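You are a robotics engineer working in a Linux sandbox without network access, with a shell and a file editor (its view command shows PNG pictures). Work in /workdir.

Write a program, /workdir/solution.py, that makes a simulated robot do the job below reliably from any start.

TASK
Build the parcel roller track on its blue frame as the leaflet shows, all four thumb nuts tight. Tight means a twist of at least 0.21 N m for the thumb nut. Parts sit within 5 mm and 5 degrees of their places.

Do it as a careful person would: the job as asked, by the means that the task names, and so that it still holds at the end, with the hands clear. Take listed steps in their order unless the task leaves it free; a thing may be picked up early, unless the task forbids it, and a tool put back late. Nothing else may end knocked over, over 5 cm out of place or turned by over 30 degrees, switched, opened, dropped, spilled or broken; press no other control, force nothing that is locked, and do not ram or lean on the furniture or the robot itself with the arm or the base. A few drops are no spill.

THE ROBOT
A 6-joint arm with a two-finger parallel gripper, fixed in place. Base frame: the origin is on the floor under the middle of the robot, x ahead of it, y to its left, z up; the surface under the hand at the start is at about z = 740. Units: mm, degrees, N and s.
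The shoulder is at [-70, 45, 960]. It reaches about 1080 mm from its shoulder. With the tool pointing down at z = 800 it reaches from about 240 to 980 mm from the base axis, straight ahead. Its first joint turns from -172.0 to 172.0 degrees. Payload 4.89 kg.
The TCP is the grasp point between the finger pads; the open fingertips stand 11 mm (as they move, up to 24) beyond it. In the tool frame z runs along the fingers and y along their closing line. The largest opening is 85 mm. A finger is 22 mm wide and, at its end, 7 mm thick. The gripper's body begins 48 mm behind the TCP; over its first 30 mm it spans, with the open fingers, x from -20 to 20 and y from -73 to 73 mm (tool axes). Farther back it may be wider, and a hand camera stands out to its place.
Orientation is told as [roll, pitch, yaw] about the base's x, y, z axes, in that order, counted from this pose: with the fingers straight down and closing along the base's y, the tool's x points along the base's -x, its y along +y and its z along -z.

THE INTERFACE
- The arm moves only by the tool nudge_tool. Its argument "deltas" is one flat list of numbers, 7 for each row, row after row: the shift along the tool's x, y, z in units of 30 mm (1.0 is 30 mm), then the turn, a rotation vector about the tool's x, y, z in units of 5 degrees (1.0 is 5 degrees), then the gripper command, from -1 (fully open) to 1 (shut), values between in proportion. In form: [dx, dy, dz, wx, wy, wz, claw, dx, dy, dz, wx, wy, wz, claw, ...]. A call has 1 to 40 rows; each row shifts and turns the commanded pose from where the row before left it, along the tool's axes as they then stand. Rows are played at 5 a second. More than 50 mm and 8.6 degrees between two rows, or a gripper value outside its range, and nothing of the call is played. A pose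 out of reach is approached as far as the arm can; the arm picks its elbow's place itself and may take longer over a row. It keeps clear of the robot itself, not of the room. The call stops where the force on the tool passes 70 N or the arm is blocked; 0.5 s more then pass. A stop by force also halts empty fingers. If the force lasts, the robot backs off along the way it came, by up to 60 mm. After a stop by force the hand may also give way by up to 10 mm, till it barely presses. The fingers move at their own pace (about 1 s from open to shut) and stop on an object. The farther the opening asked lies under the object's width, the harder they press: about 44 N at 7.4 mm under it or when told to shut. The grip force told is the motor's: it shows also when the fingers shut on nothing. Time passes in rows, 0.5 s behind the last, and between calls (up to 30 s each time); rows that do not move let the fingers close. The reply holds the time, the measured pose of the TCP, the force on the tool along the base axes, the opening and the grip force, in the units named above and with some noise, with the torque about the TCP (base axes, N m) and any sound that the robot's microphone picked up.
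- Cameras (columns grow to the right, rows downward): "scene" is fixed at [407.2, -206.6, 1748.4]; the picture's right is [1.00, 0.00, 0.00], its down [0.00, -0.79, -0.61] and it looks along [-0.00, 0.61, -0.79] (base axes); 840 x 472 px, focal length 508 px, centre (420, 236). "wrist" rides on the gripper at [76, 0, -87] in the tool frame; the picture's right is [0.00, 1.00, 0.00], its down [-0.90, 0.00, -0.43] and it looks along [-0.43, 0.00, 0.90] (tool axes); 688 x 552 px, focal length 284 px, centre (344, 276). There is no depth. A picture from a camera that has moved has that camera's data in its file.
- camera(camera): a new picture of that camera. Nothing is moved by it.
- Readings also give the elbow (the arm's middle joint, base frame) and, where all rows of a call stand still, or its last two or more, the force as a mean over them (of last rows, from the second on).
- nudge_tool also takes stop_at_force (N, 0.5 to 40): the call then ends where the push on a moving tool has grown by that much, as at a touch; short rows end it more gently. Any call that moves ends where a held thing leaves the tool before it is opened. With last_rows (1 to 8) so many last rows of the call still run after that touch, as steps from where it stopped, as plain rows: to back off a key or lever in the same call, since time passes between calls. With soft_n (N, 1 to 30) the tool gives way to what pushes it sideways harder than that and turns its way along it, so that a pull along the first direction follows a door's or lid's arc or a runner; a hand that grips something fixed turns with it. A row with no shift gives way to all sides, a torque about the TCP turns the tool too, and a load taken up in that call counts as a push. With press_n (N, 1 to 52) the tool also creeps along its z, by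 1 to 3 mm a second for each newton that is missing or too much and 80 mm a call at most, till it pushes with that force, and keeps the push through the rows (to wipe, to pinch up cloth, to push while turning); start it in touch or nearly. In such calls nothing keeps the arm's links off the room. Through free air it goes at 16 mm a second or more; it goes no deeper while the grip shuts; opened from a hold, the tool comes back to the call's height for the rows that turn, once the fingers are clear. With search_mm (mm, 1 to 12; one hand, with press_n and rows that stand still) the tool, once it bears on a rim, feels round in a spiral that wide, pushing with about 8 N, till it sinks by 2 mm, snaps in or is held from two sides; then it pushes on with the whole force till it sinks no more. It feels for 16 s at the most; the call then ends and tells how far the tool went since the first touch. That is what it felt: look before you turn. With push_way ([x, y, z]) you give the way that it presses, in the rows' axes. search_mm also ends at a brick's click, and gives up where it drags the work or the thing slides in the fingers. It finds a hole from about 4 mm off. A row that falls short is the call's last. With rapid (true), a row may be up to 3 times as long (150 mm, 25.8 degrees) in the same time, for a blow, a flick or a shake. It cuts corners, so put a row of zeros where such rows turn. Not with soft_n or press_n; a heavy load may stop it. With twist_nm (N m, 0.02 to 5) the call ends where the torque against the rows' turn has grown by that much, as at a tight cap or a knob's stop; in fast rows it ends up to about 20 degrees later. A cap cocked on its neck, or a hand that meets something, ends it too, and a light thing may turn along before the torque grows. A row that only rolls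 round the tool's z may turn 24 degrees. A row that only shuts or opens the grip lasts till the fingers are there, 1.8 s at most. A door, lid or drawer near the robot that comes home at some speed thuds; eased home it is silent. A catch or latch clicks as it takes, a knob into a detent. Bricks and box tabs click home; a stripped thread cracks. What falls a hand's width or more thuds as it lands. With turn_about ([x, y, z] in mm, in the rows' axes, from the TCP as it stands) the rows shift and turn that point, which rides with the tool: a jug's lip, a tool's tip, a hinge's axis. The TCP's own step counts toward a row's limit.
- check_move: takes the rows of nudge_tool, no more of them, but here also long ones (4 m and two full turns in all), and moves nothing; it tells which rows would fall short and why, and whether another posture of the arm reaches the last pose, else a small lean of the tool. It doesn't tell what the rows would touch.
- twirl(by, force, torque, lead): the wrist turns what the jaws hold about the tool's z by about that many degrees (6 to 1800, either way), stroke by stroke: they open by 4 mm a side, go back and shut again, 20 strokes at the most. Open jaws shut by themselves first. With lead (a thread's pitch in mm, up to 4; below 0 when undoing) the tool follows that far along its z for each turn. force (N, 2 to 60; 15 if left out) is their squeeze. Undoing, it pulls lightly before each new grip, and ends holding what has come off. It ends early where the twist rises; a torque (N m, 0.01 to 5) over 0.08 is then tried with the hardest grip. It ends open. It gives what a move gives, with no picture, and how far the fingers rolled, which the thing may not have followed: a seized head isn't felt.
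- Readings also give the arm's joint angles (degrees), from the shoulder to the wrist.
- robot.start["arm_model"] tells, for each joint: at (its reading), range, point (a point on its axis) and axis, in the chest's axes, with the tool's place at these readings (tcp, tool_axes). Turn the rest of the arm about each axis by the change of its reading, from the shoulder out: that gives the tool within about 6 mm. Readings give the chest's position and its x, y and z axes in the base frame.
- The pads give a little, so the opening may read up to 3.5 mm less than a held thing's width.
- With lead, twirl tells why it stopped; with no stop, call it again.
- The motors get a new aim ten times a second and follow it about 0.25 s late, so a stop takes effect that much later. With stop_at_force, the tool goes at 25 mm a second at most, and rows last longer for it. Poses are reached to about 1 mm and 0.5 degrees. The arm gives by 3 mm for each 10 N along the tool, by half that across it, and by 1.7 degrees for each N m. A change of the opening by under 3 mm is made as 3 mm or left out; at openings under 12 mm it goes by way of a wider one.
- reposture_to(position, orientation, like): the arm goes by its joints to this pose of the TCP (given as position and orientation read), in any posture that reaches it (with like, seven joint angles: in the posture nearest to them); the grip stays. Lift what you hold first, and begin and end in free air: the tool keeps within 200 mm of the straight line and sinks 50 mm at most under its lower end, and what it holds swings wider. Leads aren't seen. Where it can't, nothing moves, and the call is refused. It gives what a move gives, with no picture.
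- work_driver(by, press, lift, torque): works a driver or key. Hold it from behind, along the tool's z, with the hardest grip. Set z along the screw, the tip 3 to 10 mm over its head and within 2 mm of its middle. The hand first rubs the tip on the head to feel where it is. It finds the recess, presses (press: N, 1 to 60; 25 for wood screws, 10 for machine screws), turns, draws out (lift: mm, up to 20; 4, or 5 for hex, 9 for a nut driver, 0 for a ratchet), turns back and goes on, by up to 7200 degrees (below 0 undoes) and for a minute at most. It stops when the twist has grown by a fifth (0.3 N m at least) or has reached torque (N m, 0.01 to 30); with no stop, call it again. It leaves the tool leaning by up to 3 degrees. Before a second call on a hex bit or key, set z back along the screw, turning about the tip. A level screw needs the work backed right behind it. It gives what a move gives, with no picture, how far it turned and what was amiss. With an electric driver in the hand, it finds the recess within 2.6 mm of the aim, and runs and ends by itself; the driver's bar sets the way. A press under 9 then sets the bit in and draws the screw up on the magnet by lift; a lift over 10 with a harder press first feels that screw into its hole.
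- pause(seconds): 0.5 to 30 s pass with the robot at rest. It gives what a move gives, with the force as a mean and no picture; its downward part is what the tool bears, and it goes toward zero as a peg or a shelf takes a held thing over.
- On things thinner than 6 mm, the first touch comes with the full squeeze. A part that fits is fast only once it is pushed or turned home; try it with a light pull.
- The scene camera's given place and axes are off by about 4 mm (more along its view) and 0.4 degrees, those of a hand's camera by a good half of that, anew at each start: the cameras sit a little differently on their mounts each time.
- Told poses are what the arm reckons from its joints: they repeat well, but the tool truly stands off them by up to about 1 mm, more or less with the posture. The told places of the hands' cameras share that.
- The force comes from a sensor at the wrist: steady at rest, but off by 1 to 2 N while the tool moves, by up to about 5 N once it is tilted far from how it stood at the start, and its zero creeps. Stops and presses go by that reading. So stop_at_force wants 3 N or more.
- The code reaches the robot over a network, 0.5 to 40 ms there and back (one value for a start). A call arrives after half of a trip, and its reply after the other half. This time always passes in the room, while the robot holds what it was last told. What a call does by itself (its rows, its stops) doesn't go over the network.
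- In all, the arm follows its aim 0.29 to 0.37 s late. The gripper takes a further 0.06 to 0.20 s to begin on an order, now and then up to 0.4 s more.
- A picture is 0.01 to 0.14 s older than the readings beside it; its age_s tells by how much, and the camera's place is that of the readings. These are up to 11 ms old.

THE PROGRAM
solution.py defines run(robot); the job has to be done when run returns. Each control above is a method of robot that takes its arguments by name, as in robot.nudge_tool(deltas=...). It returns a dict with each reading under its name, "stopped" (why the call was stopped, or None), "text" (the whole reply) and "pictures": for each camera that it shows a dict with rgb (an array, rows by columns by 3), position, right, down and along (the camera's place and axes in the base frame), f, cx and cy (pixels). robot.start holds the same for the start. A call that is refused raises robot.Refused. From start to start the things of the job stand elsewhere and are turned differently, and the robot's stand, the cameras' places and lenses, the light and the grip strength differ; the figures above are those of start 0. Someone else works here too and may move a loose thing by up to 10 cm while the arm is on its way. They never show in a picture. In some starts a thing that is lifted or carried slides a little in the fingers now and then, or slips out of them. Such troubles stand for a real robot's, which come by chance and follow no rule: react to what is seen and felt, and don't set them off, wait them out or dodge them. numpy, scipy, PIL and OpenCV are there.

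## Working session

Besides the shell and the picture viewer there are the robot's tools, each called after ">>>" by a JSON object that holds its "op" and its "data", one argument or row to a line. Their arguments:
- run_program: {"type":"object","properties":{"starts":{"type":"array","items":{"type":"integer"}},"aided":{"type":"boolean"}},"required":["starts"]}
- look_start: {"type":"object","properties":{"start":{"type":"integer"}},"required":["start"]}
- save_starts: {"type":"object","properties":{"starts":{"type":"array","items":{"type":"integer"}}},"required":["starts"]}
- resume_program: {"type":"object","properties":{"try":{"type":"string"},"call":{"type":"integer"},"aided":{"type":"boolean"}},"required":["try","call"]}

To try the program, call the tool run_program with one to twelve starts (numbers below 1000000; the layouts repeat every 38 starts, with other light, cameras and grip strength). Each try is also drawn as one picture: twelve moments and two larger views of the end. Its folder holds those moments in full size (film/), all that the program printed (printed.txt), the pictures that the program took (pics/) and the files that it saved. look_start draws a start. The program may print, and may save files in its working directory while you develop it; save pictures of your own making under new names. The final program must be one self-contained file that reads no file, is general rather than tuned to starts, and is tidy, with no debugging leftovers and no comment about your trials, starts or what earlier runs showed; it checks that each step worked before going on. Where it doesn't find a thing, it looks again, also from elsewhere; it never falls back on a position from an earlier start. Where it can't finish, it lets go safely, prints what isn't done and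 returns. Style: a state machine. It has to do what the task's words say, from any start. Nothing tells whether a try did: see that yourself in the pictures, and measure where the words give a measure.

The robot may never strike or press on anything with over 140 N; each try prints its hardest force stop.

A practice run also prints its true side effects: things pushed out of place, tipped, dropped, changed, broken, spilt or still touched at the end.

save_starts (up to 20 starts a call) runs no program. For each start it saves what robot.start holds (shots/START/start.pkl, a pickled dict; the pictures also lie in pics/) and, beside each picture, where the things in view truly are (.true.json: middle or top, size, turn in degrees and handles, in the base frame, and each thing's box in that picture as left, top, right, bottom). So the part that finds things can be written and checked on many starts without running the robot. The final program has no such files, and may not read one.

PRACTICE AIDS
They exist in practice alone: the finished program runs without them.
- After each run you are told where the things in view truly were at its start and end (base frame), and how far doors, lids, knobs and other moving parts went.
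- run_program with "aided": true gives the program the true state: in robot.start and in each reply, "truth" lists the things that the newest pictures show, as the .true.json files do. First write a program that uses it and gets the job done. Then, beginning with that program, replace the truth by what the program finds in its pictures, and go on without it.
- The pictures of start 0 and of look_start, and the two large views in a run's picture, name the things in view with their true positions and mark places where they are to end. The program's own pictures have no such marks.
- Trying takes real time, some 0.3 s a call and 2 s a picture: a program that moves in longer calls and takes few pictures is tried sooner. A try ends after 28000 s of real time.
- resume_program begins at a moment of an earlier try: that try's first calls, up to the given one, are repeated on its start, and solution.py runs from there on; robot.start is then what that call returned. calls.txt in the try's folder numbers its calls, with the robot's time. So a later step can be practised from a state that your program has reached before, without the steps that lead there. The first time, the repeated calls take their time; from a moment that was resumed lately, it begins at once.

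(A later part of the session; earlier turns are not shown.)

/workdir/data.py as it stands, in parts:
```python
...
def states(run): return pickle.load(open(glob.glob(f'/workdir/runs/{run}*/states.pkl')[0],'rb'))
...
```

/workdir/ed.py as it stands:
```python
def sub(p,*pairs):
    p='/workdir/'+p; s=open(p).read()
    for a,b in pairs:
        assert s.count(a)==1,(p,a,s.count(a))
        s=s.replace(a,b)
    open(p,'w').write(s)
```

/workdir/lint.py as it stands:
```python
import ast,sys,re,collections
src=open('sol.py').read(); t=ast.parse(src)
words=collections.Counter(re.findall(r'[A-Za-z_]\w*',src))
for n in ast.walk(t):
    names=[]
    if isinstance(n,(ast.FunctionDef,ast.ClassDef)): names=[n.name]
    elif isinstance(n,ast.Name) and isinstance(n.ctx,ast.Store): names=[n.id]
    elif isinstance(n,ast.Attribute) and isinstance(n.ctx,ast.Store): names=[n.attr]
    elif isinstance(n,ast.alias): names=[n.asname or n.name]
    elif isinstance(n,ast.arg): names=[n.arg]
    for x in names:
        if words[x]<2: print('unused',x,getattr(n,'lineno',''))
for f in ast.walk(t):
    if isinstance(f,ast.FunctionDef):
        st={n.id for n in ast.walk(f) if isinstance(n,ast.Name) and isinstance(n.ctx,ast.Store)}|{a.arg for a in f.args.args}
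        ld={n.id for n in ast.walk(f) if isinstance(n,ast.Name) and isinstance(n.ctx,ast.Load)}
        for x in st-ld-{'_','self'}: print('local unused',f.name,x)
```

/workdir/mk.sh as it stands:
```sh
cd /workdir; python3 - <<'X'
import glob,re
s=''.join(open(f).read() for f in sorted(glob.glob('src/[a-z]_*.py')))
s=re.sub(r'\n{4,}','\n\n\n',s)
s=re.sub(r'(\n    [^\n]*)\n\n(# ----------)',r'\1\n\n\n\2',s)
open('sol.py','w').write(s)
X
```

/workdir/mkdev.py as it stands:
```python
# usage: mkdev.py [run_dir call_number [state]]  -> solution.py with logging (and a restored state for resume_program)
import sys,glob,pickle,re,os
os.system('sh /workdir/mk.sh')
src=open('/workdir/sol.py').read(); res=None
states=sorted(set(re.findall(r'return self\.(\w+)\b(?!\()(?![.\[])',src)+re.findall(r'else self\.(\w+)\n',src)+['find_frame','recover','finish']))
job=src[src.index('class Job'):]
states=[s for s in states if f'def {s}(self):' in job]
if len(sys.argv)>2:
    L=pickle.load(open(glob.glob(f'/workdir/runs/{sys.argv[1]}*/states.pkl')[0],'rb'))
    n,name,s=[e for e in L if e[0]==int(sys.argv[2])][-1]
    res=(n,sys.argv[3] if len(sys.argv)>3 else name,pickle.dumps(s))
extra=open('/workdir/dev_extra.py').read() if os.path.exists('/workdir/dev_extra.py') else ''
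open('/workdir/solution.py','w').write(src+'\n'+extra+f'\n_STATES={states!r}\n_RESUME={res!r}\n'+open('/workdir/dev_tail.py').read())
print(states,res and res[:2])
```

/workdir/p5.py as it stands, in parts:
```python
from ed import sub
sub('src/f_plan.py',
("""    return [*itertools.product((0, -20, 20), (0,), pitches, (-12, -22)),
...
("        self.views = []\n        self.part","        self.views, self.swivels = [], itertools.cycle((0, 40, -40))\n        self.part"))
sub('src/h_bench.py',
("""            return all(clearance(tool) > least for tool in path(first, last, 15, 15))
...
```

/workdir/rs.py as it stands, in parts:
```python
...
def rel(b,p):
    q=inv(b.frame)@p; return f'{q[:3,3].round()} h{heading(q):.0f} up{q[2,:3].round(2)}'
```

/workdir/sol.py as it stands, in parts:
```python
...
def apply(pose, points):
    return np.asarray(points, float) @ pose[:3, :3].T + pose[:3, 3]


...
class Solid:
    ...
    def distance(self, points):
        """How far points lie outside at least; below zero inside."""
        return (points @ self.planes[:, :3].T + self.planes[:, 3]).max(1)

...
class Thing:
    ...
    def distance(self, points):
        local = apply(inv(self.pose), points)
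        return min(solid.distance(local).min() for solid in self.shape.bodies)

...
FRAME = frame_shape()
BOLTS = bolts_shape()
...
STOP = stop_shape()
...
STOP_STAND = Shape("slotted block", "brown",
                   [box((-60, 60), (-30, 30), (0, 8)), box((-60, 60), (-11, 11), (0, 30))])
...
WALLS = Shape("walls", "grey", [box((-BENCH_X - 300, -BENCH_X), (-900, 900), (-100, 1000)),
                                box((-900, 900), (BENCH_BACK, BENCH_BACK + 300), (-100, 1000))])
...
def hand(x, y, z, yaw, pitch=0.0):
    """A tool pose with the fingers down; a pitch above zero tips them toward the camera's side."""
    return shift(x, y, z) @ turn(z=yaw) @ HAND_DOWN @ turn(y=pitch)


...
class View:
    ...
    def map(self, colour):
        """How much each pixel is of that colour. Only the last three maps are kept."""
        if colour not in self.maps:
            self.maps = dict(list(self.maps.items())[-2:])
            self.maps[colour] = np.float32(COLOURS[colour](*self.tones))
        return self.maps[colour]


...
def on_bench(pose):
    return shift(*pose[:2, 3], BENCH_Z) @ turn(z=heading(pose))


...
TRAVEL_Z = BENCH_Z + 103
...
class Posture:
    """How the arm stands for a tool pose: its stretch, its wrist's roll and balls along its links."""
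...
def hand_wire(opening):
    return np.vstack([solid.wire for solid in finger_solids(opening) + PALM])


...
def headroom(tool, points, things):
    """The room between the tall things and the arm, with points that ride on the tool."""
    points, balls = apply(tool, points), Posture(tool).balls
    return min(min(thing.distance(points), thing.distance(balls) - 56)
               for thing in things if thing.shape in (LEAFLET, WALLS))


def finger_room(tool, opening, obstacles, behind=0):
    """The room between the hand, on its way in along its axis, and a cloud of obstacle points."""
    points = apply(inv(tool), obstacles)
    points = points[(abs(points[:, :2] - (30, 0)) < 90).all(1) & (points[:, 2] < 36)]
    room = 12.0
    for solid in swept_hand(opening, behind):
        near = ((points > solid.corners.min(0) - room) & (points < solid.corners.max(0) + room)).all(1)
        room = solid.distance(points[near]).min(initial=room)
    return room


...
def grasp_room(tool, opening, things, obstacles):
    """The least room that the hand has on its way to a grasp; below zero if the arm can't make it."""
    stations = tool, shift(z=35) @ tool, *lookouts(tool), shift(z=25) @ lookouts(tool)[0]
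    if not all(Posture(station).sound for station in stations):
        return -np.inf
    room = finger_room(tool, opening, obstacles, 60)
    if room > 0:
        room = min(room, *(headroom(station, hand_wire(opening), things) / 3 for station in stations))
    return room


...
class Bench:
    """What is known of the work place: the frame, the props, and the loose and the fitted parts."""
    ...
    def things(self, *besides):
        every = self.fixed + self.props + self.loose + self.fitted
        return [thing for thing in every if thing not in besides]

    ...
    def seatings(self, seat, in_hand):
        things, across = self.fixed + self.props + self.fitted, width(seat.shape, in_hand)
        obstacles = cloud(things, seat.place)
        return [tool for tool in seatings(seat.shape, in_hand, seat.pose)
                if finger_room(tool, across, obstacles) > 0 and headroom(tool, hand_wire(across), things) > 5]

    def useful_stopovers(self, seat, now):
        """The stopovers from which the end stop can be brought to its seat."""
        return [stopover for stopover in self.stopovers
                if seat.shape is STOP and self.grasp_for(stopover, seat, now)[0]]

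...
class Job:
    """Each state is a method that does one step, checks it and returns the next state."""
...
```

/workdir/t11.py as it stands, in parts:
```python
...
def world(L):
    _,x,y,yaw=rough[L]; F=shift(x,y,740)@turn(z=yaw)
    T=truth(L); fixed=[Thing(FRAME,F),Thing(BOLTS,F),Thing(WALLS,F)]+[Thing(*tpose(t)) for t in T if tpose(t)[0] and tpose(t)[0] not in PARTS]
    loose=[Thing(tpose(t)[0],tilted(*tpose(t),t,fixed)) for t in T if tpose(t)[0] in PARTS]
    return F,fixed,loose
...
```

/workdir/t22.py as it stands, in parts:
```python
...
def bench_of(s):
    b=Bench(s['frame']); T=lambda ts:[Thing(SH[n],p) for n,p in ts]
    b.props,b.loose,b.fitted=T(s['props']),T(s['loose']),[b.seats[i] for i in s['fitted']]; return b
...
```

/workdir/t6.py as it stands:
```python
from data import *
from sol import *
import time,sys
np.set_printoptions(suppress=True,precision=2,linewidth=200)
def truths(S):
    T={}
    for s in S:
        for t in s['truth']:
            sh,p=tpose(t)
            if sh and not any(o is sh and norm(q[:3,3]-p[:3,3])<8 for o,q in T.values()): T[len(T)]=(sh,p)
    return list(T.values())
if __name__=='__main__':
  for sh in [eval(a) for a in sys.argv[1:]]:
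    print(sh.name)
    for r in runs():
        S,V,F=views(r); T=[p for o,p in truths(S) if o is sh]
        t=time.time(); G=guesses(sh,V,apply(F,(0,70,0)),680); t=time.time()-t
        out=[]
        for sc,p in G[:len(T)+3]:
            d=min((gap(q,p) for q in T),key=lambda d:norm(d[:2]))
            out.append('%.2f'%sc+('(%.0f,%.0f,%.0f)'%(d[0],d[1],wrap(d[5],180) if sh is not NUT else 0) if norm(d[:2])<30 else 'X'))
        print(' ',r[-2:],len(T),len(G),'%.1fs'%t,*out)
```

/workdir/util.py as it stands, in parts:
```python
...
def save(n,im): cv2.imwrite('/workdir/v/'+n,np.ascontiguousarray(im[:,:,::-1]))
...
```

View /workdir/runs/051_start217/film.png

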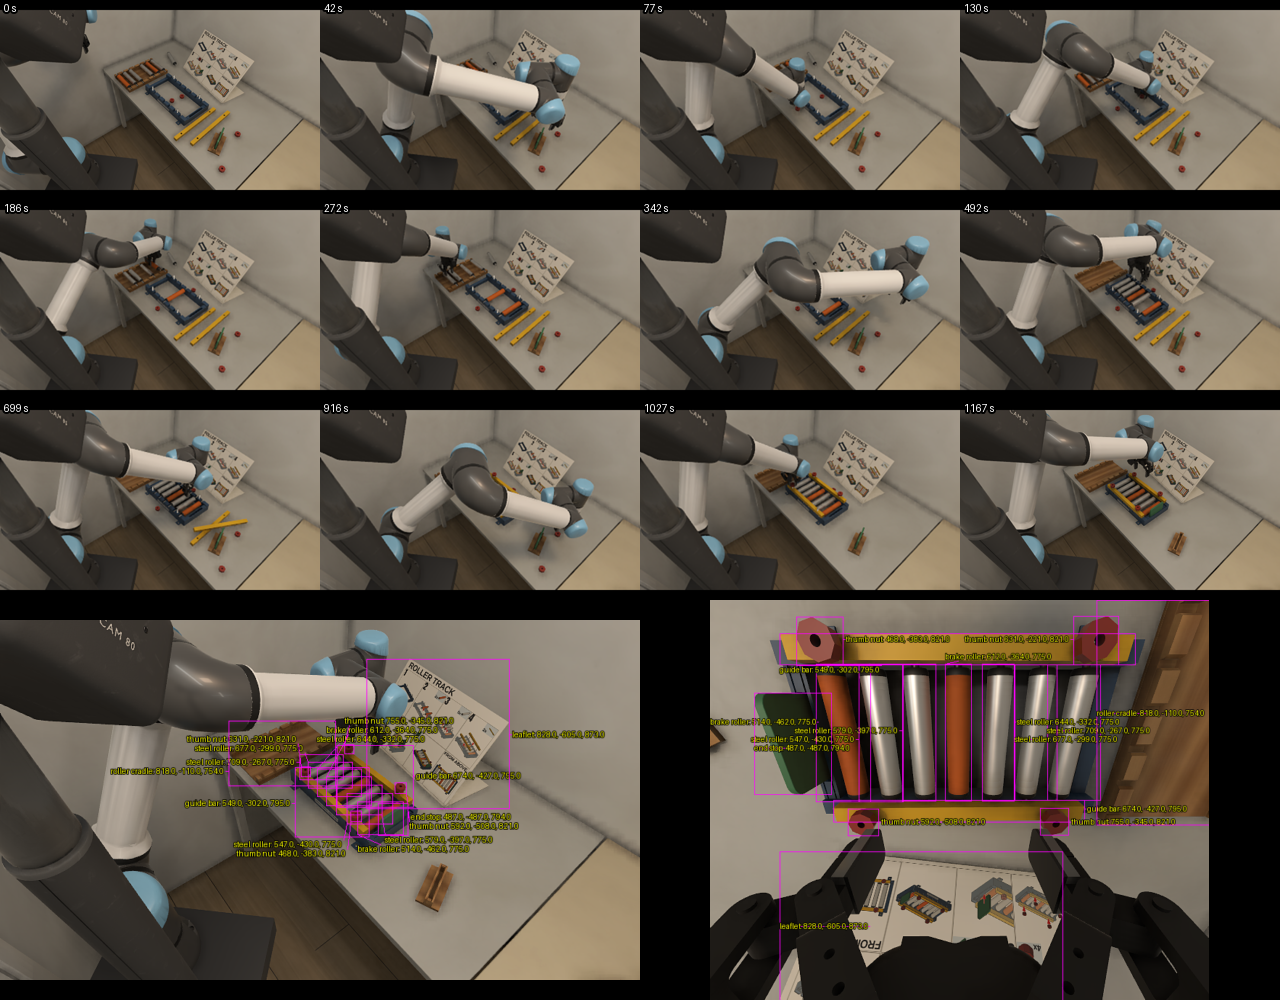

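```bash
cd /workdir; ls runs/051_start217 runs/051_start217/film | head -40; grep -n '^44[0-5]\b' runs/051_start217/calls.txt | cut -c1-400; cat rs.py; cat src/g_arm.py
```

```text
runs/051_start217:
calls.txt
film
film.png
log.txt
pics
printed.txt
solution.py
states.pkl

runs/051_start217/film:
00_0s.png
01_42s.png
02_77s.png
03_130s.png
04_186s.png
05_272s.png
06_342s.png
07_492s.png
08_699s.png
09_916s.png
10_1027s.png
11_1167s.png
440:440 755.3 s nudge_tool
441:441 759.9 s nudge_tool
442:442 761.3 s nudge_tool
443:443 764.2 s nudge_tool
444:444 765.8 s nudge_tool
445:445 767.0 s nudge_tool
# replay helpers: the views of the k-th survey of a run
from t22 import *
import time
def survey_views(run,k):
    L=open(glob.glob(f'/workdir/runs/{run}*/log.txt')[0]).read().split('\n'); S=states(run)
    heads=[l for l in L if l.startswith('[')]; pic=lambda l:int(re.search(r'pic(\d+)',l).group(1))
    idx=[i for i,e in enumerate(S) if e[1]=='survey'][k]
    a,b=pic(heads[idx]),pic(heads[idx+1])
    VV=[runpic(run,p,85) for p in range(a+1,b+1)]
    return bench_of(S[idx][2]),bench_of(S[idx+1][2]),[v for v,_ in VV],[r for _,r in VV]
def rel(b,p):
    q=inv(b.frame)@p; return f'{q[:3,3].round()} h{heading(q):.0f} up{q[2,:3].round(2)}'


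# ------------------------------------------------------------------------------------ the arm


class Mishap(Exception):
    """A step didn't go as planned; the job takes stock and tries again."""


class OutOfReach(Mishap):
    """The arm stopped short of a pose without touching anything."""


class Arm:
    """Moves the tool to poses and takes pictures. Its poses agree with those of the wrist camera."""

    def __init__(self, robot):
        self.robot, self.reading = robot, robot.start
        self.bias = np.eye(4)
        self.white, self.mount = bench_white(robot.start["pictures"]["wrist"]), np.eye(4)
        self.claw = -1.0
        self.view_of(robot.start["pictures"]["wrist"])
        self.aim = self.pose

    @property
    def pose(self):
        pose = shift(*self.reading["position"]) @ shift(*self.bias[:3, 3])
        pose[:3, :3] = self.bias[:3, :3] @ self.told_axes()
        return pose

    def told_axes(self):
        turned = Rotation.from_euler("xyz", self.reading["orientation"], degrees=True).as_matrix()
        return turned @ HAND_DOWN[:3, :3]

    @property
    def opening(self):
        return self.reading["grip_width"]

    def view_of(self, picture):
        view = View(picture, self.white, self.mount, self.opening)
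        self.bias[:3, 3] += 0.5 * (view.tool[:3, 3] - self.pose[:3, 3])
        self.bias[:3, :3] = view.tool[:3, :3] @ self.told_axes().T
        return view

    def look(self, balance=False):
        picture = self.robot.camera(camera="wrist")["pictures"]["wrist"]
        if balance:
            self.white = bench_white(picture)
        return self.view_of(picture)

    def play(self, poses, **options):
        """Sends poses as rows. Returns why the robot stopped short, or None."""
        for first in range(0, len(poses), 40):
            chunk, deltas = poses[first:first + 40], []
            for before, after in zip([self.aim, *chunk], chunk):
                deltas += [*gap(before, after) / (30, 30, 30, 5, 5, 5), self.claw]
            self.reading = self.robot.nudge_tool(deltas=[float(value) for value in deltas], **options)
            self.aim = chunk[-1]
            if self.reading["stopped"]:
                self.aim = self.pose
                return self.reading["stopped"]
            if "out of reach" in self.reading["text"]:
                self.aim = self.pose
                raise OutOfReach("the arm doesn't reach that far")
        return None

    def move(self, *waypoints, pace=45.0, rest=2):
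        """Goes through free air."""
        poses = [self.aim]
        for waypoint in waypoints:
            if abs(gap(poses[-1], waypoint)).max() > 0.01:
                poses += path(poses[-1], waypoint, pace)
        if stopped := self.play(poses[1:] + poses[-1:] * rest):
            raise Mishap(f"the arm stopped on its way: {stopped}")
        if rest:
            error = gap(self.aim, self.pose)
            self.aim = self.aim @ step(error * (1 if norm(error[:3]) > 1.5 or norm(error[3:]) > 0.7 else 0.2))

    def feel(self, goal, force, pace=5.0):
        """Goes straight toward a pose till it touches something. Returns whether it did."""
        start, line = self.aim, goal[:3, 3] - self.aim[:3, 3]
        stopped = self.play(path(start, goal, pace), stop_at_force=force)
        if stopped and "as much as was asked" not in stopped:
            raise Mishap(f"the arm stopped on its way: {stopped}")
        if stopped:
            self.aim = shift(*unit(line) * (unit(line) @ (self.pose - goal)[:3, 3])) @ goal
        return bool(stopped)

    def twirl(self, **options):
        """Turns what lies between the fingers. Returns why the robot stopped, or None."""
        self.reading = self.robot.twirl(**options)
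        self.aim = self.pose
        self.set_claw(self.opening)
        return self.reading["stopped"]

    def set_claw(self, opening):
        self.claw = float(np.clip(1 - 2 * opening / WIDE_OPEN, -1, 1))

    def grip(self, opening):
        self.set_claw(opening)
        self.play([self.aim])
```

```bash
cd /workdir; cat > t61.py <<'X'
from rs import *
S=states('051_start217')
for n,name,s in S:
    if n in (440,443) :
        b=bench_of(s); aim=s['arm']['aim']
        print(n,name,rel(b,aim), (inv(b.frame)@aim)[:3,2].round(2))
        P=Posture(aim); print('swing',P.swing,'span',P.span,'roll',P.roll)
        print(apply(inv(b.frame),P.balls).round())
        for t in b.things():
            print('  ',t.shape.name,rel(b,t.pose), [round(t.distance(p[None])) for p in P.balls])
X
python3 t61.py; sed -n 1,40p t22.py
```

```text
440 park [324.  50.  88.] h-114 up[ 0.09  0.19 -0.98] [-0.21 -0.   -0.98]
swing -74.63332143917276 span 638.4867159953104 roll -5.720991721553689
[[ 362.   51.  266.]
 [ 375.   51.  324.]
 [ 326.  -35.  335.]
 [ 384.  -68.  335.]
 [ 442. -101.  335.]
 [ 411. -156.  339.]]
   frame [-0.  0.  0.] h0 up[0. 0. 1.] [221, 279, 290, 290, 290, 294]
   studs and lugs [-0.  0.  0.] h0 up[0. 0. 1.] [239, 250, 257, 257, 304, 296]
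   walls [-0.  0.  0.] h0 up[0. 0. 1.] [429, 429, 515, 548, 581, 636]
   leaflet [  2. 231.  -0.] h-9 up[ 0. -0.  1.] [229, 254, 342, 363, 385, 439]
   cradle [-326.  -33.    0.] h-90 up[0. 0. 1.] [590, 603, 554, 612, 670, 639]
   slotted block [373. -41.   0.] h-69 up[ 0. -0.  1.] [236, 294, 305, 305, 305, 309]
   end stop [373. -41.  51.] h-69 up[ 0. -0.  1.] [180, 234, 242, 242, 243, 259]
   thumb nut [ 476. -132.    9.] h154 up[-0.  0.  1.] [248, 306, 317, 317, 317, 321]
   thumb nut [406.  83.   9.] h153 up[-0.  0.  1.] [248, 306, 317, 317, 317, 321]
   thumb nut [ 21. 141.   9.] h111 up[-0.  0.  1.] [335, 347, 337, 404, 470, 464]
   guide bar [288.   9.  10.] h-87 up[ 0. -0.  1.] [246, 304, 315, 315, 315, 319]
   thumb nut [   1. -140.    9.] h138 up[-0.  0.  1.] [370, 379, 317, 373, 428, 396]
   guide bar [318.  50.  25.] h66 up[-0.09  0.98 -0.19] [234, 294, 295, 307, 319, 315]
   brake roller [-0.  0. 35.] h90 up[0. 0. 1.] [414, 453, 412, 466, 519, 493]
   brake roller [138.   0.  35.] h90 up[0. 0. 1.] [295, 354, 339, 368, 392, 382]
   steel roller [-138.    0.   35.] h90 up[0. 0. 1.] [531, 574, 537, 588, 636, 612]
   steel roller [-92.   0.  35.] h90 up[0. 0. 1.] [493, 534, 497, 547, 598, 573]
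   steel roller [-46.   0.  35.] h90 up[0. 0. 1.] [455, 495, 455, 509, 558, 533]
   steel roller [46.  0. 35.] h90 up[0. 0. 1.] [377, 411, 381, 424, 477, 450]
   steel roller [92.  0. 35.] h90 up[0. 0. 1.] [334, 372, 363, 386, 435, 408]
443 recover [437. 125.  58.] h-90 up[-0.02 -0.79 -0.61] [ 0.79  0.01 -0.61]
swing -63.30425897747549 span 676.6215437950577 roll -27.877086941841796
[[293. 123. 170.]
 [245. 123. 206.]
 [216.  35. 168.]
 [280.  14. 168.]
 [344.  -7. 168.]
 [322. -71. 188.]]
   frame [-0.  0.  0.] h0 up[0. 0. 1.] [125, 161, 123, 123, 159, 143]
   studs and lugs [-0.  0.  0.] h0 up[0. 0. 1.] [162, 130, 110, 160, 182, 180]
   walls [-0.  0.  0.] h0 up[0. 0. 1.] [357, 357, 445, 466, 487, 551]
   leaflet [  2. 231.  -0.] h-9 up[ 0. -0.  1.] [132, 155, 219, 229, 239, 308]
   cradle [-326.  -33.    0.] h-90 up[0. 0. 1.] [521, 473, 444, 508, 572, 550]
   slotted block [373. -41.   0.] h-69 up[ 0. -0.  1.] [140, 176, 137, 137, 137, 158]
   end stop [373. -41.  51.] h-69 up[ 0. -0.  1.] [157, 192, 115, 86, 74, 95]
   thumb nut [ 476. -132.    9.] h154 up[-0.  0.  1.] [288, 304, 292, 226, 159, 170]
   thumb nut [406.  83.   9.] h153 up[-0.  0.  1.] [152, 188, 181, 149, 149, 170]
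   thumb nut [ 21. 141.   9.] h111 up[-0.  0.  1.] [243, 199, 208, 275, 340, 348]
   guide bar [288.   9.  10.] h-87 up[ 0. -0.  1.] [150, 186, 148, 148, 148, 168]
   thumb nut [   1. -140.    9.] h138 up[-0.  0.  1.] [377, 344, 261, 288, 336, 312]
   guide bar [318.  50.  25.] h66 up[-0.09  0.98 -0.19] [126, 152, 108, 121, 134, 150]
   brake roller [-0.  0. 35.] h90 up[0. 0. 1.] [305, 284, 239, 293, 350, 340]
   brake roller [138.   0.  35.] h90 up[0. 0. 1.] [190, 188, 140, 178, 230, 225]
   steel roller [-138.    0.   35.] h90 up[0. 0. 1.] [436, 401, 360, 423, 485, 468]
   steel roller [-92.   0.  35.] h90 up[0. 0. 1.] [390, 362, 317, 377, 440, 423]
   steel roller [-46.   0.  35.] h90 up[0. 0. 1.] [345, 324, 279, 332, 395, 378]
   steel roller [46.  0. 35.] h90 up[0. 0. 1.] [267, 246, 202, 255, 308, 302]
   steel roller [92.  0. 35.] h90 up[0. 0. 1.] [227, 213, 166, 216, 270, 261]
from data import *
from sol import *
import re
SH={s.name:s for s in (FRAME,BOLTS,WALLS,BRAKE,STEEL,BAR,NUT,STOP,STOP_STAND,CRADLE,LEAFLET)}
def bench_of(s):
    b=Bench(s['frame']); T=lambda ts:[Thing(SH[n],p) for n,p in ts]
    b.props,b.loose,b.fitted=T(s['props']),T(s['loose']),[b.seats[i] for i in s['fitted']]; return b
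def events(run,name):
    L=open(glob.glob(f'/workdir/runs/{run}*/log.txt')[0]).read().split('\n'); S=states(run); out=[]
    heads=[i for i,l in enumerate(L) if l.startswith('[')]
    for (n,nm,s),i,j in zip(S,heads,heads[1:]+[len(L)]):
        if nm==name: out.append((int(re.search(r'pic(\d+)',L[i]).group(1)),s,L[i:j]))
    return out
if __name__=='__main__':
  ims=[]
  for run,shape in [('016_start76',STEEL),('016_start76',BAR),('016_start79',STEEL),('016_start88',STEEL),('016_start103',BAR),('016_start109',BAR)]:
    for pic,s,lines in events(run,'check'):
        b=bench_of(s); seat=b.seats[s['seat']]
        if any(l.startswith('check') for l in lines) and seat.shape is shape:
            v,rgb=runpic(run,pic+1,width(shape)+6); o=b.things(b.loose[s['part']])
            f=fit(shape,seat.pose,[v],(1.5,.5,.5,0,.2,.2),(4,2,2),o); print(run,pic,lines[1],f.agreement,f.marks,gap(seat.pose,f.pose).round(2))
            ims.append(overlay(v,rgb,shape,f.pose,zoom=2,margin=40,hidden=o)); break
  sheet('s.png',pad(ims,300,900),6)
```

```bash
cd /workdir; cat > solution.py <<'X'
def run(robot):
    print(robot.start["text"])
    print(robot.start.get("arm_model"))
    robot.camera(camera="scene")
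    robot.camera(camera="wrist")
X
```

```text
(no output)
```

>>> {"op": "resume_program", "data": {
  "try": "051_start217",
  "call": 443
}}

```text
start 217: the program ran to its end; ended at 764 s after 2 calls; force stops 0; side effects: track guide0 is still touched; picture: runs/052_start217/film.png
truly, at the start (base frame, mm): steel roller middle [920.0, -212.0, 763.0], turned -45.0 degrees; steel roller middle [751.0, -43.0, 763.0], turned -45.0 degrees; steel roller middle [1033.0, -310.0, 754.0], turned -66.0 degrees; brake roller middle [886.0, -178.0, 763.0], turned -45.0 degrees; steel roller middle [784.0, -77.0, 763.0], turned -45.0 degrees; steel roller middle [852.0, -144.0, 763.0], turned -45.0 degrees; brake roller middle [717.0, -9.0, 763.0], turned -45.0 degrees; guide bar middle [432.0, -491.0, 750.0], turned -43.0 degrees; guide bar middle [414.0, -574.0, 750.0], turned -42.0 degrees; end stop middle [318.0, -599.0, 790.0], turned -114.0 degrees; thumb nut middle [630.0, -406.0, 749.0], turned 44.0 degrees; thumb nut middle [182.0, -607.0, 749.0], turned 175.0 degrees; thumb nut middle [587.0, -345.0, 749.0], turned 56.0 degrees; thumb nut middle [384.0, -710.0, 749.0], turned 85.0 degrees
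truly, at the end (base frame, mm): brake roller middle [514.0, -462.0, 775.0], turned -135.0 degrees; guide bar middle [376.0, -777.0, 782.0], turned -45.0 degrees; guide bar middle [415.0, -574.0, 750.0], turned -42.0 degrees; end stop middle [319.0, -600.0, 790.0], turned -114.0 degrees; thumb nut middle [697.0, -478.0, 749.0], turned 44.0 degrees; thumb nut middle [182.0, -607.0, 749.0], turned 175.0 degrees; thumb nut middle [512.0, -266.0, 749.0], turned 70.0 degrees; thumb nut middle [384.0, -710.0, 749.0], turned 85.0 degrees; slotted block middle [318.0, -600.0, 755.0], turned -114.0 degrees; red tape gun middle [27.0, -940.0, 769.0], turned -35.0 degrees
time_s: 764.2
position: [391.3, -761.6, 798.5]
orientation: [-52.3, -1.2, -45.3]
ft_force: [2.4, 0.8, -1.1]
wrist_torque: [-0.12, 0.25, -0.03]
grip_width: 20.0
gripper_force: 37.4
joint angles: [-63.2, 61.9, 0.0, 68.2, 152.8, 138.5, -27.7]
elbow: [234.8, -332.0, 1160.0]
joints allow a turn about the tool's z of: [200.0, -140.0]
the forearm leant on something, up to 77 N
chest position: [-0.0, 0.1, 960.0]
chest axes: [[1.0, 0.0, 0.0], [0.0, 1.0, 0.0001], [0.0, -0.0001, 1.0]]
hardest press of base, trunk or arm so far: 77 N
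stops so far: 1
stopped in row 7: the arm was blocked (forearm on something outside); the commanded pose is now the measured one
{'at': [4.48, 12.17, 0.0, 90.53, 102.68, 90.0, 4.5], 'range': [[-170.0, 170.0], [-95.0, 112.0], [0.0, 0.0], [2.0, 164.0], [-66.0, 273.0], [-170.0, 170.0], [-175.0, 175.0]], 'point': [[60.0, 0.0, 0.0], [49.2, 137.6, 0.0], [49.2, 137.6, 0.0], [148.7, 14.0, 415.5], [530.0, 43.9, 329.3], [520.1, 170.5, 329.3], [619.7, 178.3, 229.3]], 'axis': [[0.0, 0.0, 1.0], [-0.0782, 0.9969, 0.0], [0.0, 0.0, 0.0], [-0.0782, 0.9969, 0.0], [0.0782, -0.9969, 0.0], [-0.9969, -0.0782, 0.0003], [-0.0002, 0.0, -1.0]], 'slides': [False, False, False, False, False, False, False], 'tcp': [619.7, 178.3, 87.2], 'tool_axes': [[-1.0, 0.0002, 0.0002], [0.0002, 1.0, 0.0], [-0.0002, 0.0, -1.0]]}
```

```bash
cd /workdir; ls runs/052_start217/pics; python3 - <<'X'
from PIL import Image
import glob
f=sorted(glob.glob('runs/052_start217/pics/*scene.png'))[-1]
im=Image.open(f); im.crop((250,80,750,472)).resize((1250,980),Image.LANCZOS).save('v/s.png')
X
```

```text
492_scene.json
492_scene.png
493_wrist.json
493_wrist.png
```

View /workdir/v/s.png

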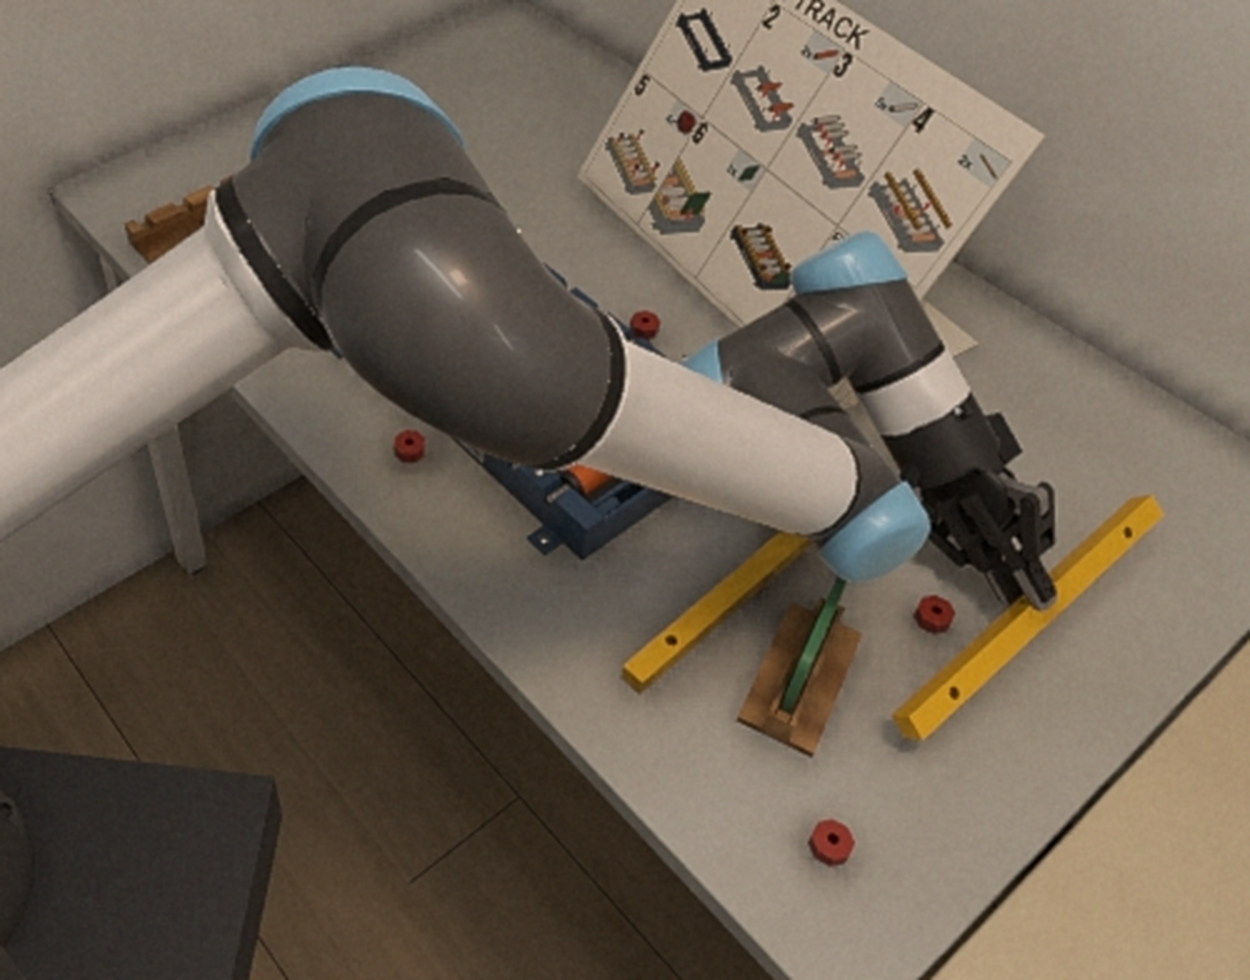

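```bash
cd /workdir; cat t11.py | head -40; cat t56.py; ls -t t*.py | head -12; grep -l useful_stopovers t*.py
```

```text
from t6 import *
rough=pickle.load(open('rough.pkl','rb'))
def tilted(sh,p,t,others):
    if sh in ROLLERS and t['tilt']:
        c=[p@turn(y=s*t['tilt']) for s in(1,-1)]
        return max(c,key=lambda q:min(o.distance(Thing(sh,q).skin) for o in others))
    return p
def world(L):
    _,x,y,yaw=rough[L]; F=shift(x,y,740)@turn(z=yaw)
    T=truth(L); fixed=[Thing(FRAME,F),Thing(BOLTS,F),Thing(WALLS,F)]+[Thing(*tpose(t)) for t in T if tpose(t)[0] and tpose(t)[0] not in PARTS]
    loose=[Thing(tpose(t)[0],tilted(*tpose(t),t,fixed)) for t in T if tpose(t)[0] in PARTS]
    return F,fixed,loose
def one(L):
    F,fixed,loose=world(L); out=[]; t=time.time(); sw=[]
    for p in loose:
        o=[o for o in fixed+loose if o is not p]
        g,c=choose_grasp(p,o,F@hand(0,0,200,90))
        if g is not None: sw.append(Posture(g.on(p)).swing)
        if g is None or c>6 or not g.fit_for_seat:
            out.append(f'     {p.shape.name} {apply(inv(F),p.place)[:2].round()} cost {c:.1f} '+('' if g is None else f'{g.fit_for_seat} off {g.tool[0,3]:.0f} tilt {np.degrees(np.arccos(-g.on(p)[2,2])):.0f} room {grasp_room(g.on(p),g.opening,o,cloud(o,p.place)):.1f} swing {sw[-1]:.0f}'))
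    return f'{L} n{len(loose)} swings {min(sw):.0f}..{max(sw):.0f}'+''.join('\n'+o for o in out)
if __name__=='__main__':
    from multiprocessing import Pool
    print('\n'.join(Pool(4).map(one,range(38))))
from rs import *
import glob,sys
from multiprocessing import Pool
RUNS=[d.split('/')[1] for d in sorted(glob.glob('runs/04[5-8]_*'))][:38]
def case(run,off,which):
    S=states(run); s=[e for e in S if e[1]=='choose'][0][2]; b=bench_of(s)
    b.loose=[t for t in b.loose if t.shape not in ROLLERS]; b.fitted=b.seats[:7]
    bars=sorted([t for t in b.loose if t.shape is BAR],key=lambda t:norm(t.place-b.frame[:3,3]))
    part=bars[0]
    ih=np.array([[-1,0,0,-off],[0,0,-1,0],[0,-1,0,28.5],[0,0,0,1.]])
    part.pose=part.pose@turn(x=90)
    now=min([part.pose@sp@inv(ih) for sp in (turn(),turn(x=180),turn(z=180),turn(z=180)@turn(x=180))],key=lambda t:t[2,2]+abs(Posture(t).roll)/1000)
    part.pose=now@ih
    return b,part,ih,now
def one(a):
    b,part,ih,now=case(*a); t=time.time()
    try: r=b.parking(part,ih,now); return 1,time.time()-t,apply(inv(b.frame),r[1][:3,3])[:2].round()
    except Mishap: return 0,time.time()-t,None
if __name__=='__main__':
  for off in 0,75:
    with Pool(2) as p: R=p.map(one,[(r,off,0) for r in RUNS])
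    print(off,''.join(str(r[0]) for r in R),sum(r[0] for r in R),round(max(r[1] for r in R),1),flush=True)
t61.py
t58.py
t60.py
t59.py
t57.py
t56.py
t55.py
t54.py
t53.py
t52.py
t51.py
t50.py
t28.py
t30.py
t41.py
```

```bash
cd /workdir; cat t41.py | head -50; cat t30.py | head -40; nproc
```

```text
from rs import *
S=states('044_start203'); n,name,s=[e for e in S if e[1]=='choose'][-1]; b=bench_of(s)
print([(p.shape.name[:5],rel(b,p.pose)) for p in b.loose+b.props]); print('true',apply(inv(b.frame),[419,694,777]).round(), -31-heading(b.frame))
k=sum(e[1]=='survey' for e in S)-1
b0,b1,V,R=survey_views('044_start203',k)
pose=shift(419,694,777)@turn(z=-31)
ims=[overlay(v,r,STEEL,pose,zoom=2,margin=70) for v,r in zip(V,R) if v in best_views(STEEL,pose,V)]
sheet('s.png',pad(ims,520,700),4)
n,name,s=[e for e in states('044_start212') if e[1]=='drag'][-1]; b=bench_of(s); p=b.loose[s['part']]
print(rel(b,p.pose),[(t.shape.name,rel(b,t.pose)) for t in b.props]); d=b.dragging(p); print([rel(b,x) for x in d])
print(len(b.useful_stopovers(b.seats[-1],s['arm']['aim'])))
# feasibility of dragging where no grasp is found
from t11 import *
def one(L):
    F,fixed,loose=world(L); b=Bench(F); b.props=[t for t in fixed if t.shape not in (FRAME,BOLTS,WALLS)]; b.fitted=b.seats[:-1]
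    st=[p for p in loose if p.shape is STOP][0]; now=F@hand(0,0,200,90); rng=np.random.default_rng(L)
    if not any(t.shape is STOP_STAND for t in b.props): b.props.append(Thing(STOP_STAND,on_bench(st.pose)))
    use=b.useful_stopovers(b.seats[-1],now); res=''; note=''
    for k in range(10):
        for _ in range(100):
            f=rng.random(); c=f*st.place+(1-f)*b.seats[-1].place+rng.normal(size=3)*45
            p=Thing(STOP,shift(*c[:2],744)@turn(z=rng.random()*360)@turn(x=90*rng.choice((-1,1))),True)
            if all(t.distance(p.skin)>1 for t in b.things() if t.shape is not WALLS): break
        b.loose=[p]
        r='Y' if any(b.grasp_for(p,s,now)[0] for s in use) else 'g' if b.grasp_for(p,None,now)[0] else '-'
        if r=='-':
            t=time.time()
            try: a,z=b.dragging(p); r='d'; note+=f' ({norm(gap(a,z)[:3]):.0f},{gap(a,z)[5]:.0f},{time.time()-t:.0f}s)'
            except (Mishap,TypeError) as e: note+=f' {e} {apply(inv(F),p.place)[:2].round()}'
        res+=r
    return f'{L}{note} {res}'
if __name__=='__main__':
    from multiprocessing import Pool
    R=Pool(2).map(one,range(38)); print(' | '.join(r for r in R if 'YYYYYYYYYY' not in r)); s=''.join(r.split()[-1] for r in R); print({c:s.count(c) for c in 'Ygd-'})
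2
```

```bash
cd /workdir; cp sol.py keep/sol_051.py; cat > t62.py <<'X'
from t11 import *
def one(L):
    F,fixed,loose=world(L); b=Bench(F); b.props=[t for t in fixed if t.shape not in (FRAME,BOLTS,WALLS)]; b.fitted=b.seats[:-1]
    st=[p for p in loose if p.shape is STOP][0]; now=F@hand(0,0,200,90)
    if not any(t.shape is STOP_STAND for t in b.props): b.props.append(Thing(STOP_STAND,on_bench(st.pose)))
    return str(len(b.useful_stopovers(b.seats[-1],now)))
if __name__=='__main__':
    from multiprocessing import Pool
    print(''.join(Pool(2).map(one,range(38))))
X
python3 t62.py
python3 - <<'X'
from ed import sub
sub('src/f_plan.py',
('''def finger_room(''','''def elbow_room(tool, things):
    """The room between the forearm's end, which sinks as the hand leans, and the things under it."""
    balls = Posture(tool).balls[3:]
    if balls[:, 2].min() > TRAVEL_Z + 90:
        return np.inf
    return min(thing.distance(balls) for thing in things) - 80


def finger_room('''),
('''    room = finger_room(tool, opening, obstacles, 60)
''','''    room = min(finger_room(tool, opening, obstacles, 60), elbow_room(tool, things))
'''))
sub('src/h_bench.py',
('''                if finger_room(tool, across, obstacles) > 0 and headroom(tool, hand_wire(across), things) > 5]''',
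'''                if min(finger_room(tool, across, obstacles), elbow_room(tool, things)) > 0
                and headroom(tool, hand_wire(across), things) > 5]'''))
X
sed -i 's/elbow_room/forearm_room/g' src/*.py; sh mk.sh; python3 lint.py; python3 t62.py; python3 t11.py > t11_post2.txt; diff t11_post.txt t11_post2.txt && echo same; python3 t56.py
```

```text
20022221222222222222212022212222222222
20022221222222222222212022212222222222
same
0 11111111111111111111111111111111111111 38 10.0
75 11111111111111111111111011111111111111 37 15.1
```

```bash
cd /workdir; (echo "_SIM_LIMIT = 2200; _MOST = 0"; cat drop_extra.py) > dev_extra.py; python3 mkdev.py 051_start217 440; cat >> solution.py <<'X'
_ch = Job.choose
def choose(self):
    return self.finish if len(self.bench.fitted) >= 8 else _ch(self)
Job.choose = choose
X
```

```text
['approach', 'calibrate', 'carry', 'check', 'choose', 'drag', 'find_frame', 'finish', 'lift', 'park', 'recover', 'set_in', 'start_thread', 'survey', 'take', 'tighten'] (440, 'park')
```

>>> {"op": "resume_program", "data": {
  "try": "051_start217",
  "call": 440,
  "aided": true
}}

```text
start 217: the program ran to its end; ended at 854 s after 50 calls; force stops 0; side effects: none; picture: runs/053_start217/film.png
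truly, at the start (base frame, mm): steel roller middle [920.0, -212.0, 763.0], turned -45.0 degrees; steel roller middle [751.0, -43.0, 763.0], turned -45.0 degrees; steel roller middle [1033.0, -310.0, 754.0], turned -66.0 degrees; brake roller middle [886.0, -178.0, 763.0], turned -45.0 degrees; steel roller middle [784.0, -77.0, 763.0], turned -45.0 degrees; steel roller middle [852.0, -144.0, 763.0], turned -45.0 degrees; brake roller middle [717.0, -9.0, 763.0], turned -45.0 degrees; guide bar middle [432.0, -491.0, 750.0], turned -43.0 degrees; guide bar middle [414.0, -574.0, 750.0], turned -42.0 degrees; end stop middle [318.0, -599.0, 790.0], turned -114.0 degrees; thumb nut middle [630.0, -406.0, 749.0], turned 44.0 degrees; thumb nut middle [182.0, -607.0, 749.0], turned 175.0 degrees; thumb nut middle [587.0, -345.0, 749.0], turned 56.0 degrees; thumb nut middle [384.0, -710.0, 749.0], turned 85.0 degrees
truly, at the end (base frame, mm): steel roller middle [579.0, -397.0, 775.0], turned -135.0 degrees; steel roller middle [709.0, -267.0, 775.0], turned -135.0 degrees; steel roller middle [547.0, -430.0, 775.0], turned 45.0 degrees; brake roller middle [514.0, -462.0, 775.0], turned -135.0 degrees; steel roller middle [677.0, -299.0, 775.0], turned -135.0 degrees; steel roller middle [644.0, -332.0, 775.0], turned -135.0 degrees; brake roller middle [612.0, -364.0, 775.0], turned -135.0 degrees; guide bar middle [673.0, -427.0, 795.0], turned -135.0 degrees; guide bar middle [415.0, -574.0, 750.0], turned -42.0 degrees; end stop middle [318.0, -599.0, 790.0], turned -114.0 degrees; thumb nut middle [697.0, -478.0, 749.0], turned 44.0 degrees; thumb nut middle [182.0, -607.0, 749.0], turned 175.0 degrees; thumb nut middle [512.0, -266.0, 749.0], turned 70.0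 degrees; thumb nut middle [384.0, -708.0, 752.0], turned 79.0 degrees; leaflet middle [828.0, -605.0, 873.0], turned -144.0 degrees; roller cradle middle [818.0, -110.0, 754.0], turned -45.0 degrees
park: the arm doesn't reach that far
Not fitted: guide bar, thumb nut, thumb nut, thumb nut, thumb nut, end stop
END sim 854s real 84s cpu 20 calls 490 pics 18
```

```bash
cd /workdir; head -40 runs/053_start217/log.txt | cut -c1-200; for s in 218 220 223; do grep -n ' park ' runs/050_start$s/log.txt; done
```

```text
[0s #441 pic0 cpu1] park guide bar [318.  50.  25.]
park: the arm doesn't reach that far
[762s #442 pic0 cpu3] recover guide bar [318.  50.  25.]
      #443 nudge_tool {'stop_at_force': 5} rows=21 z=797.2 F=[-0.7, 0.9, 0.4] T=[-0.21, -0.1, -0.04] w=20.0 stopped in row 21: touch
      feel touch=True left=11.6 before [ 0. -0.  0. -0. -0.  0.] after [  0.82  -5.58 -10.22   0.1   -0.04  -0.09]
[771s #446 pic0 cpu3] survey guide bar [318.  50.  25.]
      review thumb nut [ 1.07  0.04  0.01 -0.   -0.    3.19] agree 0.39 0.39/144
      review guide bar [ 0.72  0.01  0.71  0.   -0.16  0.  ] agree 0.03 0.01/736
      fallen thumb nut [404.  83.  12.] 154 up [0.01 0.71 0.7 ] agree 0.91
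      fallen guide bar [391. 137.  10.] 147 up [-0. -0.  1.] agree 0.98
[805s #468 pic11 cpu19] choose guide bar [318.  50.  25.]
[805s #468 pic11 cpu20] approach guide bar [391. 137.  10.]
      follow guide bar True [-0.39  0.02 -0.03 -0.   -0.    0.01] agree 1.00/312
      follow guide bar True [ 0.2  -0.1  -0.01 -0.    0.    0.01] agree 1.00/216
[828s #472 pic13 cpu20] take guide bar [391. 137.  10.]
      #474 nudge_tool {'stop_at_force': 8} rows=10 z=770.6 F=[0.0, 0.3, 0.8] T=[-0.04, 0.0, 0.0] w=32.6 
      feel touch=False left=-0.5 before [ 0.15  0.45  0.07  0.09 -0.23  0.07] after [0.07 0.64 0.46 0.11 0.21 0.08]
[834s #476 pic13 cpu20] lift guide bar [391. 137.  10.]
      #477 nudge_tool {'stop_at_force': 20} rows=8 z=805.8 F=[0.2, 0.0, -0.5] T=[-0.01, 0.0, -0.01] w=20.0 
      feel touch=False left=-0.2 before [-0.04  0.58  0.29  0.09  0.17  0.06] after [0.26 0.13 0.19 0.09 0.27 0.06]
      pic14 in hand True [-0.01 -0.06 -0.22  0.   -0.14 -0.08] agree 1.00/115 w=20.0 F=[0.2, 0.1, -0.7]
[837s #479 pic14 cpu20] carry guide bar [391. 138.  45.]
[841s #480 pic14 cpu20] set_in guide bar [391. 138.  45.]
      pic15 in hand True [ 0.01 -0.06  0.02  0.    0.08 -0.03] agree 0.99/115 w=20.0 F=[-0.2, -0.2, -0.9]
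      pic16 in hand True [ 0.02  0.01 -0.02 -0.    0.03  0.  ] agree 1.00/115 w=20.0 F=[0.1, 0.1, -0.6]
      #485 nudge_tool {'stop_at_force': 6} rows=13 z=815.8 F=[-0.4, 0.7, 3.3] T=[0.04, -0.04, 0.01] w=20.0 
      feel touch=False left=1.2 before [-0.51 -0.57 -0.1   0.03 -0.11  0.12] after [-0.16 -0.22 -1.2   0.03 -0.11  0.12]
[848s #486 pic16 cpu20] check guide bar [ 0. 89. 96.]
      in_seat guide bar [ 0.62  0.09  0.08 -0.   -0.02 -0.12] agree 0.69 1.00/204
[850s #488 pic17 cpu20] finish guide bar [ 0. 89. 96.]
Not fitted: guide bar, thumb nut, thumb nut, thumb nut, thumb nut, end stop
END sim 854s real 84s cpu 20 calls 490 pics 18
198:[495s #282 pic100 cpu87] park guide bar [85. 17. 59.]
214:[551s #317 pic113 cpu91] park guide bar [86. 18. 59.]
230:[606s #352 pic126 cpu94] park guide bar [85. 18. 59.]
15:[73s #38 pic17 cpu23] park thumb nut [23. 15. 44.]
225:[606s #345 pic123 cpu106] park guide bar [ 50. 110.  50.]
241:[690s #394 pic143 cpu115] park guide bar [ 50. 111.  51.]
257:[779s #443 pic163 cpu128] park guide bar [ 49. 111.  50.]
15:[71s #38 pic17 cpu23] park thumb nut [125. -60.  44.]
29:[98s #54 pic20 cpu25] park steel roller [ 9. 51. 49.]
330:[861s #471 pic164 cpu188] park thumb nut [117.  11.  45.]
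390:[991s #553 pic187 cpu193] park thumb nut [260.  20.  14.]
424:[1117s #627 pic214 cpu209] park thumb nut [334. -24.  10.]
```

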